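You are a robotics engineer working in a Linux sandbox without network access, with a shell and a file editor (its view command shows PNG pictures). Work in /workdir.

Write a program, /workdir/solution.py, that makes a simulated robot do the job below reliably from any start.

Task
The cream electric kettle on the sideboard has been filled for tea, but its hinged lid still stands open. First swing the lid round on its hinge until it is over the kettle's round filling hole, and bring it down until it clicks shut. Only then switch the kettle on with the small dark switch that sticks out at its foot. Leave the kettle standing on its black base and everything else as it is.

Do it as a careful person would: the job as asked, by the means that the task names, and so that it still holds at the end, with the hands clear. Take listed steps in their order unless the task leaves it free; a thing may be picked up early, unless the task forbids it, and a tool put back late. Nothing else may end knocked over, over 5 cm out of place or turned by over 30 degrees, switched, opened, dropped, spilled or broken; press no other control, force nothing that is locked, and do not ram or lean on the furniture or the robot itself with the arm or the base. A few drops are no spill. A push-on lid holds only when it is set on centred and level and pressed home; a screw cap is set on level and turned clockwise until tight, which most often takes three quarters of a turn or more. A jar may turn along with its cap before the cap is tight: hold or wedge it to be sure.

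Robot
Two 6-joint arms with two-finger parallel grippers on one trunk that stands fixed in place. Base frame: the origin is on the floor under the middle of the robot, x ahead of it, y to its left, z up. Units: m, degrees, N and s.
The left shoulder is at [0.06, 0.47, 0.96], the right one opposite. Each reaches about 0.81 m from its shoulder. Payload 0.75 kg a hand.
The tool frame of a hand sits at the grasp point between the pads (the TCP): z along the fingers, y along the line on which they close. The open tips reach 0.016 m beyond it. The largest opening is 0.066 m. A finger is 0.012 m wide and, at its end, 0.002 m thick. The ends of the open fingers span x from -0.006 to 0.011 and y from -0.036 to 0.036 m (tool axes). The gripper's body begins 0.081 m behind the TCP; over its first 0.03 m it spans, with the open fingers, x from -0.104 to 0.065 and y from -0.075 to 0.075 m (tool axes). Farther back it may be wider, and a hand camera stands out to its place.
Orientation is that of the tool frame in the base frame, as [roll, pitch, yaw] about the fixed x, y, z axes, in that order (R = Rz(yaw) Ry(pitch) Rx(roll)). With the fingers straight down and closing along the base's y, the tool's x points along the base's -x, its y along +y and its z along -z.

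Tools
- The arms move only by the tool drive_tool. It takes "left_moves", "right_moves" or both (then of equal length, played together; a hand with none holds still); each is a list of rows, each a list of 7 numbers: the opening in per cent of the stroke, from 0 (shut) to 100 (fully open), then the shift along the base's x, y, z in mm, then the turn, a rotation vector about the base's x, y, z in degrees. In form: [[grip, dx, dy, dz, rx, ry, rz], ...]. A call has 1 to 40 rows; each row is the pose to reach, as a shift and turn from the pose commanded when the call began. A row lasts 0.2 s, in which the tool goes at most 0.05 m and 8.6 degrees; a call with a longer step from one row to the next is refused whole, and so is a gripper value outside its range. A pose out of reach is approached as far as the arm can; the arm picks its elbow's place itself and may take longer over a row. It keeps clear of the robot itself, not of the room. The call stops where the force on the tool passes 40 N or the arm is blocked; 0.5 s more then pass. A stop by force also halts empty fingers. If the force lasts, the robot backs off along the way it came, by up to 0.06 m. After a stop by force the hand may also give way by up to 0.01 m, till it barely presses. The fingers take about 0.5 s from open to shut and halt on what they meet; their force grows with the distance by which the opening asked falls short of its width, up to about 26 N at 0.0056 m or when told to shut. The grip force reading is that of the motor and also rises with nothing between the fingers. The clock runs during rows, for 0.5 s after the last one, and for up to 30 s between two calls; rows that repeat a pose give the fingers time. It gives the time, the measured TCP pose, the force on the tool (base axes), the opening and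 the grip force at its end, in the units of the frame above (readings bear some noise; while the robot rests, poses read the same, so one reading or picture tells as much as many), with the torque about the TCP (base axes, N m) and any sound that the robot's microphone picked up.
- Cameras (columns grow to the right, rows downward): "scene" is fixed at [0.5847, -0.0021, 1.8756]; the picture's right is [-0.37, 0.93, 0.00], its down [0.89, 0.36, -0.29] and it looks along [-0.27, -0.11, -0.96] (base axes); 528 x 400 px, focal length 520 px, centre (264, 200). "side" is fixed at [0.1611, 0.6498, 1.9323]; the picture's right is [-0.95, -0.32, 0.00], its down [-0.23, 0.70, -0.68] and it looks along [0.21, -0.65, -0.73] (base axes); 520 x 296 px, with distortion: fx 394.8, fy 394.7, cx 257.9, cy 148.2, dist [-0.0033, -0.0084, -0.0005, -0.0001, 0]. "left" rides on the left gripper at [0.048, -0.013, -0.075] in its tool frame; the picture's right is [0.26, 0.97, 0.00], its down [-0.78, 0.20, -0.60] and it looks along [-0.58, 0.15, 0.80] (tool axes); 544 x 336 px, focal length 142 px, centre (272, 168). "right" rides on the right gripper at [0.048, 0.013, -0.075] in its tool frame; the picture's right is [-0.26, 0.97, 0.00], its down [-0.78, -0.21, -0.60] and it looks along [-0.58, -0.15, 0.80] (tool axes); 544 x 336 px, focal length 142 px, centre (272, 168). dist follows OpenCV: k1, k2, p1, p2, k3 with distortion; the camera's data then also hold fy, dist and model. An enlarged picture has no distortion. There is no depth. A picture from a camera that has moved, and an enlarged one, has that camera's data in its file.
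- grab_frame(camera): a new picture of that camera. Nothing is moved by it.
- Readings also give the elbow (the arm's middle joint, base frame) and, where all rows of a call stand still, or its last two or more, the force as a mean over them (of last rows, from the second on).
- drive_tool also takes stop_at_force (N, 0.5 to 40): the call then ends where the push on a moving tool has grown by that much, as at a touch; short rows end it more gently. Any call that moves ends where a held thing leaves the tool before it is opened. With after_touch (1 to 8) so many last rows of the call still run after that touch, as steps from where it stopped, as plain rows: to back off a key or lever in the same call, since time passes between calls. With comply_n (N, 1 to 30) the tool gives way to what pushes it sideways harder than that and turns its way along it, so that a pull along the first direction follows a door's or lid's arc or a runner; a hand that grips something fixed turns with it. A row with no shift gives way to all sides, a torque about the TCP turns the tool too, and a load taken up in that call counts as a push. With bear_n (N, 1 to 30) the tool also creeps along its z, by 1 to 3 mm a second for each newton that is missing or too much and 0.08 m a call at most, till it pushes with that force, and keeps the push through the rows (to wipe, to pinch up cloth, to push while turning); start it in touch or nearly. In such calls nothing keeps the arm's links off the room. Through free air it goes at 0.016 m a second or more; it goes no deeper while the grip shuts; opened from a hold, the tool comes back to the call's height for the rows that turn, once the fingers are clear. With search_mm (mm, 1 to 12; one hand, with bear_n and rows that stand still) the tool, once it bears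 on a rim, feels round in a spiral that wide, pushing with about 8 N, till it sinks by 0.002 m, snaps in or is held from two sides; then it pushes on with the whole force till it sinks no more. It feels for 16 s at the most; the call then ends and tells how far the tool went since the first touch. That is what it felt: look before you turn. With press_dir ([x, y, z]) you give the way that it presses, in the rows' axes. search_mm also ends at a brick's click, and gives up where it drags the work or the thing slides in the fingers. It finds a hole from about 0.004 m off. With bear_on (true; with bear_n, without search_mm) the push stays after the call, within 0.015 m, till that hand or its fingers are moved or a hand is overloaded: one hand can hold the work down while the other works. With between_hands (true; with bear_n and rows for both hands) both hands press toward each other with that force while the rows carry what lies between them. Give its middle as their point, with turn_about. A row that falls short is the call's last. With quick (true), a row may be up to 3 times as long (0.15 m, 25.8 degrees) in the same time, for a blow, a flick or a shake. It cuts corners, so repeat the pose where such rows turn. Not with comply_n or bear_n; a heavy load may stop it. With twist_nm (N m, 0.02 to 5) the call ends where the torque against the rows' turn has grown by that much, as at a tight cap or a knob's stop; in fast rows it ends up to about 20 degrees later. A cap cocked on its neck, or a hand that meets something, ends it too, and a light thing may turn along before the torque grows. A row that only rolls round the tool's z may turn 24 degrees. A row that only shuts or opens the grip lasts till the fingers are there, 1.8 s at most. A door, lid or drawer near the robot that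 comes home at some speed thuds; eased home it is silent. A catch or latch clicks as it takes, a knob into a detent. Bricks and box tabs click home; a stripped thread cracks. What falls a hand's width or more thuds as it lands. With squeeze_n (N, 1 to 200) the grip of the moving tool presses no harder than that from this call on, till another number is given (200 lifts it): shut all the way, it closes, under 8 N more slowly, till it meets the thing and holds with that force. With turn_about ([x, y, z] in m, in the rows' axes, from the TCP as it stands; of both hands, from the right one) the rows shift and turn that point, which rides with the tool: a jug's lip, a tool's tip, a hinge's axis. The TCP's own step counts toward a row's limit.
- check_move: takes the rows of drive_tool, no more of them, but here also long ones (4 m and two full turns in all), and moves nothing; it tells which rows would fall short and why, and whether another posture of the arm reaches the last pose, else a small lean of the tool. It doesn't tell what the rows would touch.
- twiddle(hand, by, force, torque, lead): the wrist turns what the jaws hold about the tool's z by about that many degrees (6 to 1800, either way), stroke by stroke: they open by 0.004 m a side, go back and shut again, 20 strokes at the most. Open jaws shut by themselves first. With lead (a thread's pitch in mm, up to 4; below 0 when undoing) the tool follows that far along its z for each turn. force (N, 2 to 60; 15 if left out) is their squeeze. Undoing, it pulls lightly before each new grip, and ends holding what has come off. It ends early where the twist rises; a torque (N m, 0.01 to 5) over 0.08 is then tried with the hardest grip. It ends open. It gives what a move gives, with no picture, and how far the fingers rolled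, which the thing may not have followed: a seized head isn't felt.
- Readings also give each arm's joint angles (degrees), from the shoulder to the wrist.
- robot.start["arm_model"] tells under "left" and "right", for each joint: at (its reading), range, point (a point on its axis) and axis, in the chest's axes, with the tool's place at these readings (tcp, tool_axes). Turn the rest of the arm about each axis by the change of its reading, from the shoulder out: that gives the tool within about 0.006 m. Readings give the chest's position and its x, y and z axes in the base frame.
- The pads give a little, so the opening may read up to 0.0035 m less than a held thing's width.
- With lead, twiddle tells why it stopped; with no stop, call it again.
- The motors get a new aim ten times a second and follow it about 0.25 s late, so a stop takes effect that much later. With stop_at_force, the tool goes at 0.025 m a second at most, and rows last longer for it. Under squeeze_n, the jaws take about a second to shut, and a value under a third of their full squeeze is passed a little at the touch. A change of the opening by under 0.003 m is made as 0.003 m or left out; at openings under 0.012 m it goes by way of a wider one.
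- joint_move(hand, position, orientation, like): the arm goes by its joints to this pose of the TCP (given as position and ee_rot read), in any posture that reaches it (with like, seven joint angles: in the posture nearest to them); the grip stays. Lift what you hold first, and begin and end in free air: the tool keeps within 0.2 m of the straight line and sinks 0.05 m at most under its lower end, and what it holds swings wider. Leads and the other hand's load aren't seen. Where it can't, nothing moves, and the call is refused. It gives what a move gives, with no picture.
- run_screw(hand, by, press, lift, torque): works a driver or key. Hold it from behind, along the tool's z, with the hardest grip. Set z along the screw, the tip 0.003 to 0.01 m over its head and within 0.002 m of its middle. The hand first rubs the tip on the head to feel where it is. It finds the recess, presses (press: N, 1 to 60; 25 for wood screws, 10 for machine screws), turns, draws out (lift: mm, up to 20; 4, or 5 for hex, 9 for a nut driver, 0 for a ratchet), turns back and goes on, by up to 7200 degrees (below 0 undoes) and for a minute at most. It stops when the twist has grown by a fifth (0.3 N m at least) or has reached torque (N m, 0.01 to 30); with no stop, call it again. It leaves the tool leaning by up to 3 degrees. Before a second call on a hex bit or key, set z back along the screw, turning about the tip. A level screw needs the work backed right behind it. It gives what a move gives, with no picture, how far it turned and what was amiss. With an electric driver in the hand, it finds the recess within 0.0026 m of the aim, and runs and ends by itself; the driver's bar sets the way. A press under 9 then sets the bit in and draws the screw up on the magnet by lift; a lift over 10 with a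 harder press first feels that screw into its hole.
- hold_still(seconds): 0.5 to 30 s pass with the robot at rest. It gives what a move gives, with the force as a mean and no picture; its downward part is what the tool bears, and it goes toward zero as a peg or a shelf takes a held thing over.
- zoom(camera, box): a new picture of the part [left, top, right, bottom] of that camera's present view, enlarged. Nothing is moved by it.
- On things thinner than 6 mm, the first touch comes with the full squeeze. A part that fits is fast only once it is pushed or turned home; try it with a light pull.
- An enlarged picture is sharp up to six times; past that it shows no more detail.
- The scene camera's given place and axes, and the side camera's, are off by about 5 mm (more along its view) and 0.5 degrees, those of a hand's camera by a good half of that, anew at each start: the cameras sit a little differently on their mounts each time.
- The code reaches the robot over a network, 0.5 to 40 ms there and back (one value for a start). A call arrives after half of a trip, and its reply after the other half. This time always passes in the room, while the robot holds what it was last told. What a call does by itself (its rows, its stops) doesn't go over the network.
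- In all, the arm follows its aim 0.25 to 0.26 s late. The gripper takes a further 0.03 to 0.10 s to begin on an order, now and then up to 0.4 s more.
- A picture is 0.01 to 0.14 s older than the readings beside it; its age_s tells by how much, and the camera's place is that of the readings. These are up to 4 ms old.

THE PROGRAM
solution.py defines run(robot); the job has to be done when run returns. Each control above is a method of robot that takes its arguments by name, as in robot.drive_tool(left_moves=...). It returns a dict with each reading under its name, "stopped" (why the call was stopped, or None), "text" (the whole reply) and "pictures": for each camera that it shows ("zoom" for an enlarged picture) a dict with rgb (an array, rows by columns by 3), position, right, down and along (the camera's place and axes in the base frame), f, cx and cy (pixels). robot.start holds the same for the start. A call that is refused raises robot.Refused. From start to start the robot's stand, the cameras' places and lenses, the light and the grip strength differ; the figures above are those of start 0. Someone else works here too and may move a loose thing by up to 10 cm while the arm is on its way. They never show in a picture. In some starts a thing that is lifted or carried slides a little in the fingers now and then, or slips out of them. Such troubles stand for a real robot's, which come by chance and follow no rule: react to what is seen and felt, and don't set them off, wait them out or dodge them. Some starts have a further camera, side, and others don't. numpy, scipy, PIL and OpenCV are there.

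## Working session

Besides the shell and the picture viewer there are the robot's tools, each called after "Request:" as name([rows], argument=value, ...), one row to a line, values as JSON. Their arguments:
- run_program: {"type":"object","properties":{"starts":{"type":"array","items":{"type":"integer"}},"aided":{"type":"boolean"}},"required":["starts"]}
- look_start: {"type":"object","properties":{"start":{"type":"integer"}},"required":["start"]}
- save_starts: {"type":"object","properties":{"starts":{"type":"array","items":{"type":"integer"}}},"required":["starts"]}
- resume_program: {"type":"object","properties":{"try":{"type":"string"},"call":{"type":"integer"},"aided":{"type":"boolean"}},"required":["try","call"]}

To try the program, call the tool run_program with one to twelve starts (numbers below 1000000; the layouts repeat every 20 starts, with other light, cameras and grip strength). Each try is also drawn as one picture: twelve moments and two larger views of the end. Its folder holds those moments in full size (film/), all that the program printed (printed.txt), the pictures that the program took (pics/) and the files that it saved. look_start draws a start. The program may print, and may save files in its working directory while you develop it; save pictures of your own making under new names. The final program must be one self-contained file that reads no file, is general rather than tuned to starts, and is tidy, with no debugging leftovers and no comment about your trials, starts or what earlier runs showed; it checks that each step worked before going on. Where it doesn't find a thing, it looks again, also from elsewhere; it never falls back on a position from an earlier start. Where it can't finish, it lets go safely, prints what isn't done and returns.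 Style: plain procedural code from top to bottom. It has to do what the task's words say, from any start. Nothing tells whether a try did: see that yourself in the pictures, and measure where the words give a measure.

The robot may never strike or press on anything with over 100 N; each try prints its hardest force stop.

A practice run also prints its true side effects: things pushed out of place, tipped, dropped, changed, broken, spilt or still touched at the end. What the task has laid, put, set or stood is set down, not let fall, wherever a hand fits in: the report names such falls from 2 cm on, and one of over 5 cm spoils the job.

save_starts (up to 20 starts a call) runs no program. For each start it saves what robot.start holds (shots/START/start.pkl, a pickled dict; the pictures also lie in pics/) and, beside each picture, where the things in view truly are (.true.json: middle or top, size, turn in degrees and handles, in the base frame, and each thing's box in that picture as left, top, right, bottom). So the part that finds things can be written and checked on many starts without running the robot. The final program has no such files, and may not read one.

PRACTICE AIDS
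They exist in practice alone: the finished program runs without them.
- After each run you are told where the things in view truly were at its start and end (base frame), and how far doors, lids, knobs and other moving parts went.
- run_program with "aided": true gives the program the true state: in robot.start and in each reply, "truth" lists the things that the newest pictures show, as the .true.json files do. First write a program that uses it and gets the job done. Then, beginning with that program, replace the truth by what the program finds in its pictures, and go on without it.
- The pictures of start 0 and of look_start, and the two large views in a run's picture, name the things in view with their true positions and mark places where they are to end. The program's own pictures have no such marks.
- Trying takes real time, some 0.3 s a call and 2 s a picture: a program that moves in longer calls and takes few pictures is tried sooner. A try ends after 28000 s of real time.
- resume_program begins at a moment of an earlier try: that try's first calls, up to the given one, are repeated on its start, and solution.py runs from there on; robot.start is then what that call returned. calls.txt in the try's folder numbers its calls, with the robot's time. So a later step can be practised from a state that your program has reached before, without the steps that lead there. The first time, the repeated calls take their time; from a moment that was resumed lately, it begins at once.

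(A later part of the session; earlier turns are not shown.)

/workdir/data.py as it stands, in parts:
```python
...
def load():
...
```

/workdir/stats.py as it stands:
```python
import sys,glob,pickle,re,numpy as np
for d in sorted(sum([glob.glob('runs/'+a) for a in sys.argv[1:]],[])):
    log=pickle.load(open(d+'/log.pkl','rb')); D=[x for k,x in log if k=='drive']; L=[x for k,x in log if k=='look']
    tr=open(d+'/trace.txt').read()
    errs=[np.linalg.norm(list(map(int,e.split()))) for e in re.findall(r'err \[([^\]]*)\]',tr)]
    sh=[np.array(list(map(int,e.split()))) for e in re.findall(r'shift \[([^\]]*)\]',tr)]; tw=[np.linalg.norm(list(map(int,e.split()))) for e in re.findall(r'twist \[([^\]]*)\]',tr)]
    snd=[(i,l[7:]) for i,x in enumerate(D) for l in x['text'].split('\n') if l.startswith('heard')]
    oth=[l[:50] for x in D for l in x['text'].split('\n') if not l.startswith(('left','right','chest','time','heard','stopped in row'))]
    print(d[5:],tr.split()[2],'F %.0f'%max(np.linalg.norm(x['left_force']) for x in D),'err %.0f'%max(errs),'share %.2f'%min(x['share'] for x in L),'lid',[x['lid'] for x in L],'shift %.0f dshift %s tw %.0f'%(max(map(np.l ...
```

Request:
run_program(starts=[300,301,302,303,304,305,306,307,308,309,310,311])

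```text
start 300: the program ran to its end; ended at 54 s after 31 calls; force stops 0; side effects: none; picture: runs/014_start300/film.png
truly, at the start (base frame, m): kettle lid middle [0.521, 0.055, 1.072], turned to 82.0 degrees (shut 0.0, open 82.0); kettle switch middle [0.423, 0.053, 0.838], turned to 0.0 degrees (shut 0.0, open 14.0); table lamp switch middle [0.466, -0.27, 0.892], slid to -0.0 (shut 0.0, open 0.002); kettle middle [0.52, 0.077, 0.914], turned -90.0 degrees; mug middle [0.42, 0.35, 0.847], turned -70.0 degrees; table lamp middle [0.55, -0.27, 1.01], turned -90.0 degrees
truly, at the end (base frame, m): kettle lid middle [0.521, 0.104, 1.015], turned to -0.0 degrees (shut 0.0, open 82.0); kettle switch middle [0.425, 0.053, 0.829], turned to 14.0 degrees (shut 0.0, open 14.0); kettle middle [0.52, 0.077, 0.914], turned -90.0 degrees; table lamp switch middle [0.466, -0.27, 0.892], slid to -0.0 (shut 0.0, open 0.002); table lamp middle [0.55, -0.27, 1.01], turned -90.0 degrees; kettle base middle [0.52, 0.108, 0.811], turned -90.0 degrees; mug middle [0.42, 0.35, 0.847], turned -70.0 degrees
truly, parts that move: kettle lid turns from 0 (shut) to 82 (open) degrees: 82 at the start, -0 to 82 on the way, -0 at the end; kettle switch turns from 0 (shut) to 14 (open) degrees: 0 at the start, 0 to 14 on the way, 14 at the end; table lamp switch slides from 0 (shut) to 2 (open) mm: -0 at the start, -0 to -0 on the way, -0 at the end; top sideboard drawer slides from 0 (shut) to 308 (open) mm: 0 at the start, 0 to 0 on the way, 0 at the end
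The lid is shut and the kettle is on.

start 301: the program ran to its end; ended at 54 s after 31 calls; force stops 0; side effects: none; picture: runs/014_start301/film.png
truly, at the start (base frame, m): kettle lid middle [0.571, 0.055, 1.072], turned to 82.0 degrees (shut 0.0, open 82.0); kettle switch middle [0.473, 0.053, 0.838], turned to 0.0 degrees (shut 0.0, open 14.0); table lamp switch middle [0.516, -0.27, 0.892], slid to -0.0 (shut 0.0, open 0.002)
truly, at the end (base frame, m): kettle lid middle [0.571, 0.104, 1.015], turned to -0.0 degrees (shut 0.0, open 82.0); kettle switch middle [0.475, 0.053, 0.829], turned to 14.0 degrees (shut 0.0, open 14.0); kettle middle [0.57, 0.076, 0.914], turned -90.0 degrees; table lamp switch middle [0.516, -0.27, 0.892], slid to -0.0 (shut 0.0, open 0.002); kettle base middle [0.57, 0.108, 0.811], turned -90.0 degrees; mug middle [0.47, 0.35, 0.847], turned -70.0 degrees
truly, parts that move: kettle lid turns from 0 (shut) to 82 (open) degrees: 82 at the start, -0 to 82 on the way, -0 at the end; kettle switch turns from 0 (shut) to 14 (open) degrees: 0 at the start, 0 to 14 on the way, 14 at the end; table lamp switch slides from 0 (shut) to 2 (open) mm: -0 at the start, -0 to -0 on the way, -0 at the end; top sideboard drawer slides from 0 (shut) to 308 (open) mm: 0 at the start, 0 to 0 on the way, 0 at the end
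The lid is shut and the kettle is on.

start 302: the program ran to its end; ended at 55 s after 31 calls; force stops 0; side effects: none; picture: runs/014_start302/film.png
truly, at the start (base frame, m): kettle lid middle [0.571, 0.005, 1.072], turned to 82.0 degrees (shut 0.0, open 82.0); kettle switch middle [0.473, 0.003, 0.838], turned to 0.0 degrees (shut 0.0, open 14.0); mug middle [0.47, 0.3, 0.847], turned -70.0 degrees; teaspoon middle [0.49, 0.43, 0.807], turned -10.0 degrees; table lamp middle [0.6, -0.32, 1.01], turned -90.0 degrees
truly, at the end (base frame, m): kettle lid middle [0.571, 0.055, 1.015], turned to -0.0 degrees (shut 0.0, open 82.0); kettle switch middle [0.474, 0.003, 0.829], turned to 14.0 degrees (shut 0.0, open 14.0); kettle middle [0.57, 0.027, 0.914], turned -90.0 degrees; kettle base middle [0.57, 0.058, 0.811], turned -90.0 degrees; table lamp middle [0.6, -0.32, 1.01], turned -90.0 degrees; mug middle [0.47, 0.3, 0.847], turned -70.0 degrees
truly, parts that move: kettle lid turns from 0 (shut) to 82 (open) degrees: 82 at the start, -0 to 82 on the way, -0 at the end; kettle switch turns from 0 (shut) to 14 (open) degrees: 0 at the start, 0 to 14 on the way, 14 at the end; top sideboard drawer slides from 0 (shut) to 308 (open) mm: 0 at the start, 0 to 0 on the way, 0 at the end
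The lid is shut and the kettle is on.

start 303: the program ran to its end; ended at 55 s after 31 calls; force stops 0; side effects: none; picture: runs/014_start303/film.png
truly, at the start (base frame, m): kettle lid middle [0.521, 0.005, 1.072], turned to 82.0 degrees (shut 0.0, open 82.0); kettle switch middle [0.423, 0.003, 0.838], turned to 0.0 degrees (shut 0.0, open 14.0); mug middle [0.42, 0.3, 0.847], turned -70.0 degrees; teaspoon middle [0.44, 0.43, 0.807], turned -10.0 degrees; table lamp middle [0.55, -0.32, 1.01], turned -90.0 degrees; lid middle [0.62, 0.6, 0.907], turned -85.0 degrees; dial middle [0.62, 0.46, 0.848], turned to 0.0 degrees (shut 0.0, open 355.0)
truly, at the end (base frame, m): kettle lid middle [0.521, 0.055, 1.015], turned to -0.0 degrees (shut 0.0, open 82.0); kettle switch middle [0.425, 0.003, 0.829], turned to 14.0 degrees (shut 0.0, open 14.0); kettle middle [0.52, 0.027, 0.914], turned -90.0 degrees; table lamp middle [0.55, -0.32, 1.01], turned -90.0 degrees; kettle base middle [0.52, 0.058, 0.811], turned -90.0 degrees; mug middle [0.42, 0.3, 0.847], turned -70.0 degrees
truly, parts that move: kettle lid turns from 0 (shut) to 82 (open) degrees: 82 at the start, -0 to 82 on the way, -0 at the end; kettle switch turns from 0 (shut) to 14 (open) degrees: 0 at the start, 0 to 14 on the way, 14 at the end; dial turns from 0 (shut) to 355 (open) degrees: 0 at the start, 0 to 0 on the way, 0 at the end; top sideboard drawer slides from 0 (shut) to 308 (open) mm: 0 at the start, 0 to 0 on the way, 0 at the end
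The lid is shut and the kettle is on.

start 304: the program ran to its end; ended at 55 s after 31 calls; force stops 0; side effects: none; picture: runs/014_start304/film.png
truly, at the start (base frame, m): kettle lid middle [0.521, 0.055, 1.072], turned to 82.0 degrees (shut 0.0, open 82.0); kettle switch middle [0.423, 0.053, 0.838], turned to 0.0 degrees (shut 0.0, open 14.0); table lamp switch middle [0.466, -0.27, 0.892], slid to -0.0 (shut 0.0, open 0.002); kettle middle [0.52, 0.077, 0.914], turned -90.0 degrees; mug middle [0.42, 0.35, 0.847], turned -70.0 degrees; table lamp middle [0.55, -0.27, 1.01], turned -90.0 degrees
truly, at the end (base frame, m): kettle lid middle [0.521, 0.104, 1.015], turned to -0.0 degrees (shut 0.0, open 82.0); kettle switch middle [0.425, 0.053, 0.829], turned to 14.0 degrees (shut 0.0, open 14.0); kettle middle [0.52, 0.076, 0.914], turned -90.0 degrees; table lamp switch middle [0.466, -0.27, 0.892], slid to -0.0 (shut 0.0, open 0.002); kettle base middle [0.52, 0.108, 0.811], turned -90.0 degrees; table lamp middle [0.55, -0.27, 1.01], turned -90.0 degrees; mug middle [0.42, 0.35, 0.847], turned -70.0 degrees
truly, parts that move: kettle lid turns from 0 (shut) to 82 (open) degrees: 82 at the start, -0 to 82 on the way, -0 at the end; kettle switch turns from 0 (shut) to 14 (open) degrees: 0 at the start, 0 to 14 on the way, 14 at the end; table lamp switch slides from 0 (shut) to 2 (open) mm: -0 at the start, -0 to -0 on the way, -0 at the end; top sideboard drawer slides from 0 (shut) to 308 (open) mm: 0 at the start, 0 to 0 on the way, 0 at the end
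The lid is shut and the kettle is on.

start 305: the program ran to its end; ended at 54 s after 31 calls; force stops 0; side effects: none; picture: runs/014_start305/film.png
truly, at the start (base frame, m): kettle lid middle [0.571, 0.055, 1.072], turned to 82.0 degrees (shut 0.0, open 82.0); kettle switch middle [0.473, 0.053, 0.838], turned to 0.0 degrees (shut 0.0, open 14.0); mug middle [0.47, 0.35, 0.847], turned -70.0 degrees; kettle middle [0.57, 0.077, 0.914], turned -90.0 degrees
truly, at the end (base frame, m): kettle lid middle [0.571, 0.104, 1.015], turned to -0.0 degrees (shut 0.0, open 82.0); kettle switch middle [0.475, 0.053, 0.829], turned to 14.0 degrees (shut 0.0, open 14.0); kettle middle [0.57, 0.076, 0.914], turned -90.0 degrees; table lamp switch middle [0.516, -0.27, 0.892], slid to -0.0 (shut 0.0, open 0.002); kettle base middle [0.57, 0.108, 0.811], turned -90.0 degrees; mug middle [0.47, 0.35, 0.847], turned -70.0 degrees
truly, parts that move: kettle lid turns from 0 (shut) to 82 (open) degrees: 82 at the start, -0 to 82 on the way, -0 at the end; kettle switch turns from 0 (shut) to 14 (open) degrees: 0 at the start, 0 to 14 on the way, 14 at the end; table lamp switch slides from 0 (shut) to 2 (open) mm: -0 at the start, -0 to -0 on the way, -0 at the end; top sideboard drawer slides from 0 (shut) to 308 (open) mm: 0 at the start, 0 to 0 on the way, 0 at the end
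The lid is shut and the kettle is on.

start 306: the program ran to its end; ended at 53 s after 31 calls; force stops 0; side effects: none; picture: runs/014_start306/film.png
truly, at the start (base frame, m): kettle lid middle [0.571, 0.005, 1.072], turned to 82.0 degrees (shut 0.0, open 82.0); kettle switch middle [0.473, 0.003, 0.838], turned to 0.0 degrees (shut 0.0, open 14.0); table lamp switch middle [0.516, -0.32, 0.892], slid to -0.0 (shut 0.0, open 0.002); table lamp middle [0.6, -0.32, 1.01], turned -90.0 degrees
truly, at the end (base frame, m): kettle lid middle [0.571, 0.055, 1.015], turned to -0.0 degrees (shut 0.0, open 82.0); kettle switch middle [0.474, 0.003, 0.829], turned to 14.0 degrees (shut 0.0, open 14.0); kettle middle [0.57, 0.027, 0.914], turned -90.0 degrees; table lamp switch middle [0.516, -0.32, 0.892], slid to -0.0 (shut 0.0, open 0.002); kettle base middle [0.57, 0.058, 0.811], turned -90.0 degrees; table lamp middle [0.6, -0.32, 1.01], turned -90.0 degrees; mug middle [0.47, 0.3, 0.847], turned -70.0 degrees
truly, parts that move: kettle lid turns from 0 (shut) to 82 (open) degrees: 82 at the start, -0 to 82 on the way, -0 at the end; kettle switch turns from 0 (shut) to 14 (open) degrees: 0 at the start, 0 to 14 on the way, 14 at the end; table lamp switch slides from 0 (shut) to 2 (open) mm: -0 at the start, -0 to -0 on the way, -0 at the end; top sideboard drawer slides from 0 (shut) to 308 (open) mm: 0 at the start, 0 to 0 on the way, 0 at the end
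The lid is shut and the kettle is on.

start 307: the program ran to its end; ended at 53 s after 31 calls; force stops 0; side effects: none; picture: runs/014_start307/film.png
truly, at the start (base frame, m): kettle lid middle [0.521, 0.005, 1.072], turned to 82.0 degrees (shut 0.0, open 82.0); kettle switch middle [0.423, 0.003, 0.838], turned to 0.0 degrees (shut 0.0, open 14.0); table lamp switch middle [0.466, -0.32, 0.892], slid to -0.0 (shut 0.0, open 0.002); table lamp middle [0.55, -0.32, 1.01], turned -90.0 degrees; kettle middle [0.52, 0.027, 0.914], turned -90.0 degrees; mug middle [0.42, 0.3, 0.847], turned -70.0 degrees
truly, at the end (base frame, m): kettle lid middle [0.521, 0.055, 1.015], turned to -0.0 degrees (shut 0.0, open 82.0); kettle switch middle [0.425, 0.003, 0.829], turned to 14.0 degrees (shut 0.0, open 14.0); table lamp switch middle [0.466, -0.32, 0.892], slid to -0.0 (shut 0.0, open 0.002); kettle middle [0.52, 0.027, 0.914], turned -90.0 degrees; table lamp middle [0.55, -0.32, 1.01], turned -90.0 degrees; kettle base middle [0.52, 0.058, 0.811], turned -90.0 degrees; mug middle [0.42, 0.3, 0.847], turned -70.0 degrees
truly, parts that move: kettle lid turns from 0 (shut) to 82 (open) degrees: 82 at the start, -0 to 82 on the way, -0 at the end; kettle switch turns from 0 (shut) to 14 (open) degrees: 0 at the start, 0 to 14 on the way, 14 at the end; table lamp switch slides from 0 (shut) to 2 (open) mm: -0 at the start, -0 to -0 on the way, -0 at the end; top sideboard drawer slides from 0 (shut) to 308 (open) mm: 0 at the start, 0 to 0 on the way, 0 at the end
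The lid is shut and the kettle is on.

start 308: the program ran to its end; ended at 54 s after 31 calls; force stops 0; side effects: none; picture: runs/014_start308/film.png
truly, at the start (base frame, m): kettle lid middle [0.521, 0.055, 1.072], turned to 82.0 degrees (shut 0.0, open 82.0); kettle switch middle [0.423, 0.053, 0.838], turned to 0.0 degrees (shut 0.0, open 14.0); table lamp switch middle [0.466, -0.27, 0.892], slid to -0.0 (shut 0.0, open 0.002); kettle middle [0.52, 0.077, 0.914], turned -90.0 degrees; mug middle [0.42, 0.35, 0.847], turned -70.0 degrees; table lamp middle [0.55, -0.27, 1.01], turned -90.0 degrees
truly, at the end (base frame, m): kettle lid middle [0.521, 0.105, 1.015], turned to -0.0 degrees (shut 0.0, open 82.0); kettle switch middle [0.425, 0.053, 0.829], turned to 14.0 degrees (shut 0.0, open 14.0); kettle middle [0.52, 0.077, 0.914], turned -90.0 degrees; table lamp switch middle [0.466, -0.27, 0.892], slid to -0.0 (shut 0.0, open 0.002); table lamp middle [0.55, -0.27, 1.01], turned -90.0 degrees; kettle base middle [0.52, 0.108, 0.811], turned -90.0 degrees; mug middle [0.42, 0.35, 0.847], turned -70.0 degrees
truly, parts that move: kettle lid turns from 0 (shut) to 82 (open) degrees: 82 at the start, -0 to 82 on the way, -0 at the end; kettle switch turns from 0 (shut) to 14 (open) degrees: 0 at the start, 0 to 14 on the way, 14 at the end; table lamp switch slides from 0 (shut) to 2 (open) mm: -0 at the start, -0 to -0 on the way, -0 at the end; top sideboard drawer slides from 0 (shut) to 308 (open) mm: 0 at the start, 0 to 0 on the way, 0 at the end
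The lid is shut and the kettle is on.

start 309: the program ran to its end; ended at 53 s after 31 calls; force stops 0; side effects: none; picture: runs/014_start309/film.png
truly, at the start (base frame, m): kettle lid middle [0.571, 0.055, 1.072], turned to 82.0 degrees (shut 0.0, open 82.0); kettle switch middle [0.473, 0.053, 0.838], turned to 0.0 degrees (shut 0.0, open 14.0); mug middle [0.47, 0.35, 0.847], turned -70.0 degrees; kettle middle [0.57, 0.077, 0.914], turned -90.0 degrees
truly, at the end (base frame, m): kettle lid middle [0.571, 0.104, 1.015], turned to -0.0 degrees (shut 0.0, open 82.0); kettle switch middle [0.475, 0.053, 0.829], turned to 14.0 degrees (shut 0.0, open 14.0); kettle middle [0.57, 0.077, 0.914], turned -90.0 degrees; kettle base middle [0.57, 0.108, 0.811], turned -90.0 degrees; mug middle [0.47, 0.35, 0.847], turned -70.0 degrees
truly, parts that move: kettle lid turns from 0 (shut) to 82 (open) degrees: 82 at the start, -0 to 82 on the way, -0 at the end; kettle switch turns from 0 (shut) to 14 (open) degrees: 0 at the start, 0 to 14 on the way, 14 at the end; table lamp switch slides from 0 (shut) to 2 (open) mm: -0 at the start, -0 to -0 on the way, -0 at the end; top sideboard drawer slides from 0 (shut) to 308 (open) mm: 0 at the start, 0 to 0 on the way, 0 at the end
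The lid is shut and the kettle is on.

start 310: the program ran to its end; ended at 56 s after 31 calls; force stops 0; side effects: none; picture: runs/014_start310/film.png
truly, at the start (base frame, m): kettle lid middle [0.571, 0.005, 1.072], turned to 82.0 degrees (shut 0.0, open 82.0); kettle switch middle [0.473, 0.003, 0.838], turned to 0.0 degrees (shut 0.0, open 14.0); mug middle [0.47, 0.3, 0.847], turned -70.0 degrees; teaspoon middle [0.49, 0.43, 0.807], turned -10.0 degrees; table lamp middle [0.6, -0.32, 1.01], turned -90.0 degrees
truly, at the end (base frame, m): kettle lid middle [0.571, 0.054, 1.015], turned to -0.0 degrees (shut 0.0, open 82.0); kettle switch middle [0.475, 0.003, 0.829], turned to 14.0 degrees (shut 0.0, open 14.0); kettle middle [0.57, 0.027, 0.914], turned -90.0 degrees; kettle base middle [0.57, 0.058, 0.811], turned -90.0 degrees; table lamp middle [0.6, -0.32, 1.01], turned -90.0 degrees
truly, parts that move: kettle lid turns from 0 (shut) to 82 (open) degrees: 82 at the start, -0 to 82 on the way, -0 at the end; kettle switch turns from 0 (shut) to 14 (open) degrees: 0 at the start, 0 to 14 on the way, 14 at the end; table lamp switch slides from 0 (shut) to 2 (open) mm: -0 at the start, -0 to -0 on the way, -0 at the end; top sideboard drawer slides from 0 (shut) to 308 (open) mm: 0 at the start, 0 to 0 on the way, 0 at the end
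The lid is shut and the kettle is on.

start 311: the program ran to its end; ended at 55 s after 31 calls; force stops 0; side effects: none; picture: runs/014_start311/film.png
truly, at the start (base frame, m): kettle lid middle [0.521, 0.005, 1.072], turned to 82.0 degrees (shut 0.0, open 82.0); kettle switch middle [0.423, 0.003, 0.838], turned to 0.0 degrees (shut 0.0, open 14.0); mug middle [0.42, 0.3, 0.847], turned -70.0 degrees; teaspoon middle [0.44, 0.43, 0.807], turned -10.0 degrees; table lamp middle [0.55, -0.32, 1.01], turned -90.0 degrees; lid middle [0.62, 0.6, 0.907], turned -85.0 degrees; dial middle [0.62, 0.46, 0.848], turned to 0.0 degrees (shut 0.0, open 355.0)
truly, at the end (base frame, m): kettle lid middle [0.521, 0.054, 1.015], turned to -0.0 degrees (shut 0.0, open 82.0); kettle switch middle [0.425, 0.003, 0.829], turned to 14.0 degrees (shut 0.0, open 14.0); kettle middle [0.52, 0.026, 0.914], turned -90.0 degrees; table lamp middle [0.55, -0.32, 1.01], turned -90.0 degrees; kettle base middle [0.52, 0.058, 0.811], turned -90.0 degrees; mug middle [0.42, 0.3, 0.847], turned -70.0 degrees
truly, parts that move: kettle lid turns from 0 (shut) to 82 (open) degrees: 82 at the start, -0 to 82 on the way, -0 at the end; kettle switch turns from 0 (shut) to 14 (open) degrees: 0 at the start, 0 to 14 on the way, 14 at the end; dial turns from 0 (shut) to 355 (open) degrees: 0 at the start, 0 to 0 on the way, 0 at the end; table lamp switch slides from 0 (shut) to 2 (open) mm: -0 at the start, -0 to -0 on the way, -0 at the end; top sideboard drawer slides from 0 (shut) to 308 (open) mm: 0 at the start, 0 to 0 on the way, 0 at the end
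The lid is shut and the kettle is on.
```

```bash
cd /workdir && python3 stats.py '014_*'; sed -n 1,330p main.py | sed -n '215,330p'
```

```text
014_start300 0.94 F 18 err 17 share 0.83 lid [82, 82, 0, 0, 0, 0, 0, 0] shift 19 dshift [-3  0 -5] tw 1 [(11, 'click'), (17, 'click')] 21 []
014_start301 0.96 F 21 err 22 share 0.85 lid [82, 82, 0, 0, 0, 0, 0, 0] shift 36 dshift [ 9 15 -1] tw 5 [(11, 'click'), (17, 'click')] 21 []
014_start302 0.88 F 27 err 22 share 0.87 lid [82, 82, 0, 0, 0, 0, 0, 0] shift 16 dshift [ 4 -5  0] tw 4 [(11, 'click'), (17, 'click')] 21 []
014_start303 0.96 F 27 err 20 share 0.85 lid [82, 82, 0, 0, 0, 0, 0, 0] shift 16 dshift [ 0 -1 -2] tw 3 [(11, 'click'), (17, 'click')] 21 []
014_start304 0.98 F 21 err 20 share 0.77 lid [83, 83, 0, 0, 0, 0, 0, 0] shift 14 dshift [  3 -10  13] tw 3 [(11, 'click'), (17, 'click')] 21 []
014_start305 0.94 F 20 err 19 share 0.84 lid [82, 82, 0, 0, 0, 0, 0, 0] shift 32 dshift [15  7  5] tw 7 [(11, 'click'), (17, 'click')] 21 []
014_start306 0.93 F 22 err 21 share 0.86 lid [82, 82, 0, 0, 0, 0, 0, 1] shift 14 dshift [7 8 3] tw 5 [(11, 'click'), (17, 'click')] 21 []
014_start307 0.94 F 24 err 21 share 0.84 lid [82, 82, 0, 0, 0, 0, 0, 0] shift 11 dshift [2 0 1] tw 3 [(11, 'click'), (17, 'click')] 21 []
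014_start308 0.92 F 20 err 19 share 0.87 lid [82, 82, 0, 0, 0, 0, 0, 0] shift 12 dshift [-3 -1 -2] tw 3 [(11, 'click'), (17, 'click')] 21 []
014_start309 0.91 F 21 err 21 share 0.85 lid [82, 82, 0, 0, 0, 0, 0, 0] shift 16 dshift [13  7  6] tw 2 [(11, 'click'), (17, 'click')] 21 []
014_start310 0.93 F 26 err 47 share 0.82 lid [81, 81, 0, 0, 0, 0, 0, 0] shift 33 dshift [11  7  6] tw 3 [(11, 'click'), (17, 'click')] 21 []
014_start311 0.93 F 24 err 22 share 0.86 lid [82, 82, 0, 0, 0, 0, 0, 0] shift 11 dshift [-1  4 -5] tw 5 [(11, 'click'), (17, 'click')] 21 []
    offsets = steps[best[1]] + np.clip((before[best] - after[best]) / (2 * bend), -0.5, 0.5)
    return offsets, np.clip((here[best] - 0.02) / 0.08, 0, 1) * (merit[best] > 0)


def matched(grey, edges):
    """Which points of the outline lie on an edge of the picture."""
    offsets, weights = nearest_edges(grey, edges, 4)
    return (np.abs(offsets) < 2) & (weights > 0.15)


def fit(grey, camera, model, pivot, doubt, hidden=None):
    """Moves the camera till the outline lies on the picture's edges. Gives it with the share of
    the outline that does. doubt is how far it may well shift (m) and turn (rad)."""
    stiffness = 1 / np.square(doubt)
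    total = np.zeros(6)
    for reach in (16, 12, 8, 6, 4, 3, None):
        edges = outline(camera, model, hidden)
        if len(edges["pixels"]) < 200:
            return camera, 0.0
        if reach is None:
            return camera, matched(grey, edges).mean()
        offsets, weights = nearest_edges(grey, edges, reach)
        nudged = [project(moved(camera, step, pivot), edges["points"])[0]
                  - project(camera, edges["points"])[0] for step in 1e-5 * np.eye(6)]
        jacobian = (nudged * edges["normals"]).sum(2).T / 1e-5
        step = np.zeros(6)
        for sharpness in range(2, 10):
            misses = (offsets - jacobian @ step) / max(reach / sharpness, 0.7)
            weighted = jacobian.T * weights / (1 + misses ** 2) ** 2 / (4 * reach)
            step = np.linalg.solve(weighted @ jacobian + np.diag(stiffness),
                                   weighted @ offsets - stiffness * total)
        camera, total = moved(camera, step, pivot), total + step


def enlarge(robot, name, camera, point, width):
    """An enlarged picture, so many pixels of the plain one wide, round a point."""
    whole = np.array(camera["shape"][::-1])
    size = whole * min(1, width / whole[0])
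    corner = np.clip(project(camera, point)[0] - size / 2, 0, whole - size)
    box = [int(n) for n in (*corner, *(corner + size))]
    return robot.zoom(camera=name, box=box)["pictures"]["zoom"]


# ---------------------------------------------------------------- finding the kettle

def in_view(camera, point):
    pixel, depth = project(camera, point)
    return depth > 0.1 and np.all(pixel > 0) and np.all(pixel < camera["shape"][::-1])


def try_place(picture, grey, model, origin, yaw, reach):
    """Slides the model about by up to reach (m) at this height. Gives (score, origin, yaw)."""
    camera = camera_of(picture, origin, turn("z", yaw))
    middle = np.array([0, 0, 0.12])
    if not in_view(camera, middle):
        return 0.0, origin, yaw
    pixel, depth = project(camera, middle)
    shift, score = slide(grey, outline(camera, model), int(reach * camera["f"] / depth) + 1)
    ray = rays(camera, pixel + shift)
    spot = camera["at"] + ray * (middle[2] - camera["at"][2]) / ray[2]
    return score, origin + turn("z", yaw) @ (spot - middle), yaw


def likely_places(picture):
    """Searches all that the hand can reach at about a sideboard's height, for a kettle with its
    switch on the robot's side. Gives the best few guesses as (score, origin, yaw, lid angle)."""
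    grey = tone(picture)
    models = {angle: kettle_model(angle) for angle in (LID_OPEN, 0)}
    rough = [try_place(picture, grey, models[LID_OPEN], np.array([x, y, 0.8]), yaw, 0.11)
             for x in (0.4, 0.55, 0.7) for y in np.arange(-0.3, 0.61, 0.15) for yaw in (-30, 0, 30)]
    places = []
    for score, origin, _ in sorted(rough, key=lambda guess: -guess[0]):
        if score > 0 and all(np.linalg.norm(origin - other) > 0.05 for other in places):
            places.append(origin)
    guesses = []
    for origin in places[:3]:
        sight = origin - picture["position"]
        tried = [(*try_place(picture, grey, model, origin + sight * farther, yaw, 0.03), angle)
                 for angle, model in models.items() for yaw in range(-45, 46, 15)
                 for farther in (-0.05, 0, 0.05)]
        guesses.append(max(tried, key=lambda guess: guess[0]))
    return sorted(guesses, key=lambda guess: -guess[0])


def locate(picture, origin, yaw, lid_angle):
    """Refines a guess in an enlarged picture. Gives (share matched, origin, yaw)."""
    grey, model = tone(picture), kettle_model(lid_angle)
    given = camera_of(picture)
    sight = origin - given["at"]
    _, origin, yaw = max((try_place(picture, grey, model, origin + sight * farther, yaw + more, 0.03)
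                          for farther in (-0.08, -0.04, 0, 0.04, 0.08) for more in (-8, 0, 8)),
                         key=lambda guess: guess[0])
    camera, share = fit(grey, camera_of(picture, origin, turn("z", yaw)), model, np.zeros(3),
                        [0.05, 0.05, 0.05, 0.02, 0.02, 0.3])
    axes = given["axes"] @ camera["axes"].T
    return share, given["at"] - axes @ camera["at"], np.degrees(np.arctan2(axes[1, 0], axes[0, 0]))


def find_kettle(robot, job):
    """Sets the kettle's frame, from the first camera that shows it clearly, lid and all."""
    for name in [name for name in ("scene", "side", "left") if name in robot.start["pictures"]]:
        picture = robot.grab_frame(camera=name)["pictures"][name]
        camera = camera_of(picture)
        for _, origin, yaw, lid_angle in likely_places(picture)[:2]:
            middle = origin + [0, 0, 0.15]
            width = 0.55 * camera["f"] / project(camera, middle)[1]
            share, origin, yaw = locate(enlarge(robot, name, camera, middle, width),
                                        origin, yaw, lid_angle)
            if share > GOOD_FIT and in_view(camera_of(picture, origin, turn("z", yaw)), HINGE):
                job.update(origin=origin, axes=turn("z", yaw), lid=lid_angle,
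                           shift=np.zeros(3), twist=np.eye(3))
                return True
    return False


# ---------------------------------------------------------------- the hand
```

```bash
cd /workdir && cut -c1-110 runs/014_start310/trace.txt; python3 - <<'EOF'
import pickle,numpy as np
for s in (310,302):
  D=[x for k,x in pickle.load(open(f'/workdir/runs/014_start{s}/log.pkl','rb')) if k=='drive']
  for x in D[:14]: print(x['time'],x['left_position'],x['left_joint angles'])
EOF
```

```text
find True 0.93 [566 33 786] yaw -0.3 82 2.6s
  7.0 go [-210 -20 350] err [-2 2 -4] F [-6 22 -11] []
      look 0.96 lid 81 shift [-5 -19 -23] twist [2 2 -1] tips [-217 -37 322]
 11.1 go [-180 -20 310] err [1 -9 -16] F [5 -19 3] []
 14.0 go [-160 -50 292] err [-2 6 17] F [-2 3 3] []
 15.8 go [-100 -50 292] err [-0 1 -5] F [-9 16 -2] []
      look 0.88 lid 81 shift [6 -12 -17] twist [1 1 1] tips [-89 -41 293]
 18.3 go [-33 -50 292] err [-0 -1 -1] F [-12 18 -3] []
 19.8 go [-33 -36 301] err [4 -8 -22] F [12 -19 -2] []
 21.1 go [-33 -29 286] err [1 2 0] F [12 -22 -0] []
 22.4 go [-33 -15 277] err [-0 0 1] F [12 -19 -0] []
 23.7 go [-33 -3 266] err [0 1 1] F [12 -18 -2] []
 25.1 go [-33 6 253] err [-1 1 1] F [12 -18 -2] []
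 27.1 go [-46 16 239] err [2 1 1] F [12 -15 -3] []
 30.4 go [-85 23 239] err [-1 1 3] F [11 -15 -3] [] heard: click
 32.3 go [-180 -20 310] err [0 -2 -2] F [1 1 -8] []
 35.6 go [-210 -20 350] err [-4 4 21] F [-8 21 -14] []
      look 0.97 lid 0 shift [-2 -22 -21] twist [2 2 -1] tips [-223 -27 367]
 39.1 go [-170 -65 160] err [-2 2 2] F [0 -3 7] []
      look 0.98 lid 0 shift [-4 -17 -24] twist [2 1 0] tips [-173 -58 158]
 42.3 go [-98 -57 100] err [-1 3 -5] F [-12 20 -1] []
      look 0.82 lid 0 shift [-3 -18 -25] twist [2 0 0] tips [-92 -55 99]
 44.3 go [-98 -57 70] err [1 -4 5] F [2 -5 6] []
      look 0.82 lid 0 shift [0 -17 -24] twist [2 1 1] tips [-89 -60 80]
 48.8 go [-98 -57 15] err [4 -1 12] F [-2 0 13] [] heard: click
 50.3 go [-89 -58 82] err [-8 8 -46] F [-0 2 -10] []
 52.4 go [-170 -65 160] err [8 -4 4] F [2 1 -9] []
      look 0.97 lid 0 shift [-6 -18 -27] twist [2 0 -0] tips [-168 -71 162]
 55.5 go [-210 -20 350] err [3 -10 7] F [0 -0 -8] []
      look 0.94 lid 0 shift [-2 -22 -20] twist [2 2 -1] tips [-204 -34 364]
The lid is shut and the kettle is on.
7.0 [0.3436, 0.0177, 1.1437] [71.2, 20.3, 0.0, 57.2, -38.6, 80.1, 59.5]
11.1 [0.378, 0.0275, 1.1102] [69.5, 11.3, 0.0, 88.3, -66.4, 51.4, -3.1]
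14.0 [0.3939, 0.0138, 1.122] [68.8, 13.4, 0.0, 88.5, -79.6, 48.1, -74.7]
15.8 [0.4555, 0.0078, 1.0989] [63.3, 22.5, 0.0, 81.1, -85.0, 47.1, -74.0]
18.3 [0.5118, -0.0012, 1.0973] [57.5, 29.1, 0.0, 70.0, -79.1, 40.5, -82.3]
19.8 [0.516, 0.0054, 1.0857] [56.7, 29.1, 0.0, 71.3, -78.5, 40.0, -75.4]
21.1 [0.5125, 0.0213, 1.0918] [56.2, 25.8, 0.0, 76.6, -83.4, 39.5, -61.1]
22.4 [0.5117, 0.0337, 1.0845] [55.3, 24.0, 0.0, 81.0, -86.2, 38.1, -45.6]
23.7 [0.5121, 0.0463, 1.0737] [54.5, 22.8, 0.0, 85.4, -91.2, 37.6, -27.6]
25.1 [0.511, 0.0556, 1.0601] [53.8, 22.1, 0.0, 88.8, -94.2, 36.8, -12.3]
27.1 [0.5014, 0.0657, 1.0464] [54.2, 20.9, 0.0, 93.9, -99.6, 38.2, 8.8]
30.4 [0.4596, 0.0728, 1.0489] [58.0, 15.2, 0.0, 101.9, -100.4, 40.9, 12.0]
32.3 [0.3659, 0.0271, 1.117] [72.3, 11.6, 0.0, 88.9, -72.1, 55.7, 0.4]
35.6 [0.3351, 0.0305, 1.1853] [72.8, 20.9, 0.0, 48.8, -41.8, 88.3, 58.7]
6.6 [0.3379, 0.0362, 1.1666] [71.3, 17.4, 0.0, 57.0, -38.8, 83.2, 58.0]
10.5 [0.3792, 0.0222, 1.1021] [70.0, 13.3, 0.0, 87.2, -67.6, 52.8, -0.1]
13.6 [0.3959, 0.0067, 1.1144] [69.4, 15.9, 0.0, 86.9, -81.4, 50.1, -72.9]
15.1 [0.4557, 0.0029, 1.0907] [64.0, 24.7, 0.0, 78.6, -83.0, 49.5, -75.2]
17.8 [0.5224, 0.0063, 1.0974] [56.2, 29.5, 0.0, 69.2, -78.3, 40.4, -82.8]
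19.3 [0.525, 0.0135, 1.0863] [55.5, 29.0, 0.0, 71.3, -78.2, 39.5, -74.6]
20.6 [0.5205, 0.0278, 1.0928] [55.0, 25.7, 0.0, 76.5, -82.5, 38.5, -61.8]
21.9 [0.5213, 0.0425, 1.0841] [54.1, 24.1, 0.0, 80.9, -86.4, 37.9, -45.1]
23.3 [0.5195, 0.0537, 1.0734] [53.4, 22.7, 0.0, 85.2, -90.4, 37.1, -27.9]
24.6 [0.5205, 0.0638, 1.0596] [52.5, 22.2, 0.0, 88.6, -94.4, 36.4, -11.2]
26.8 [0.5076, 0.0751, 1.0455] [53.0, 20.4, 0.0, 94.5, -99.6, 37.6, 10.6]
30.1 [0.468, 0.0778, 1.0504] [57.0, 15.7, 0.0, 101.1, -100.1, 41.1, 12.8]
32.2 [0.3742, 0.0366, 1.1146] [71.0, 10.9, 0.0, 90.2, -72.1, 55.2, 2.6]
35.5 [0.3448, 0.0367, 1.1819] [71.6, 19.5, 0.0, 52.0, -41.9, 86.0, 60.6]
```

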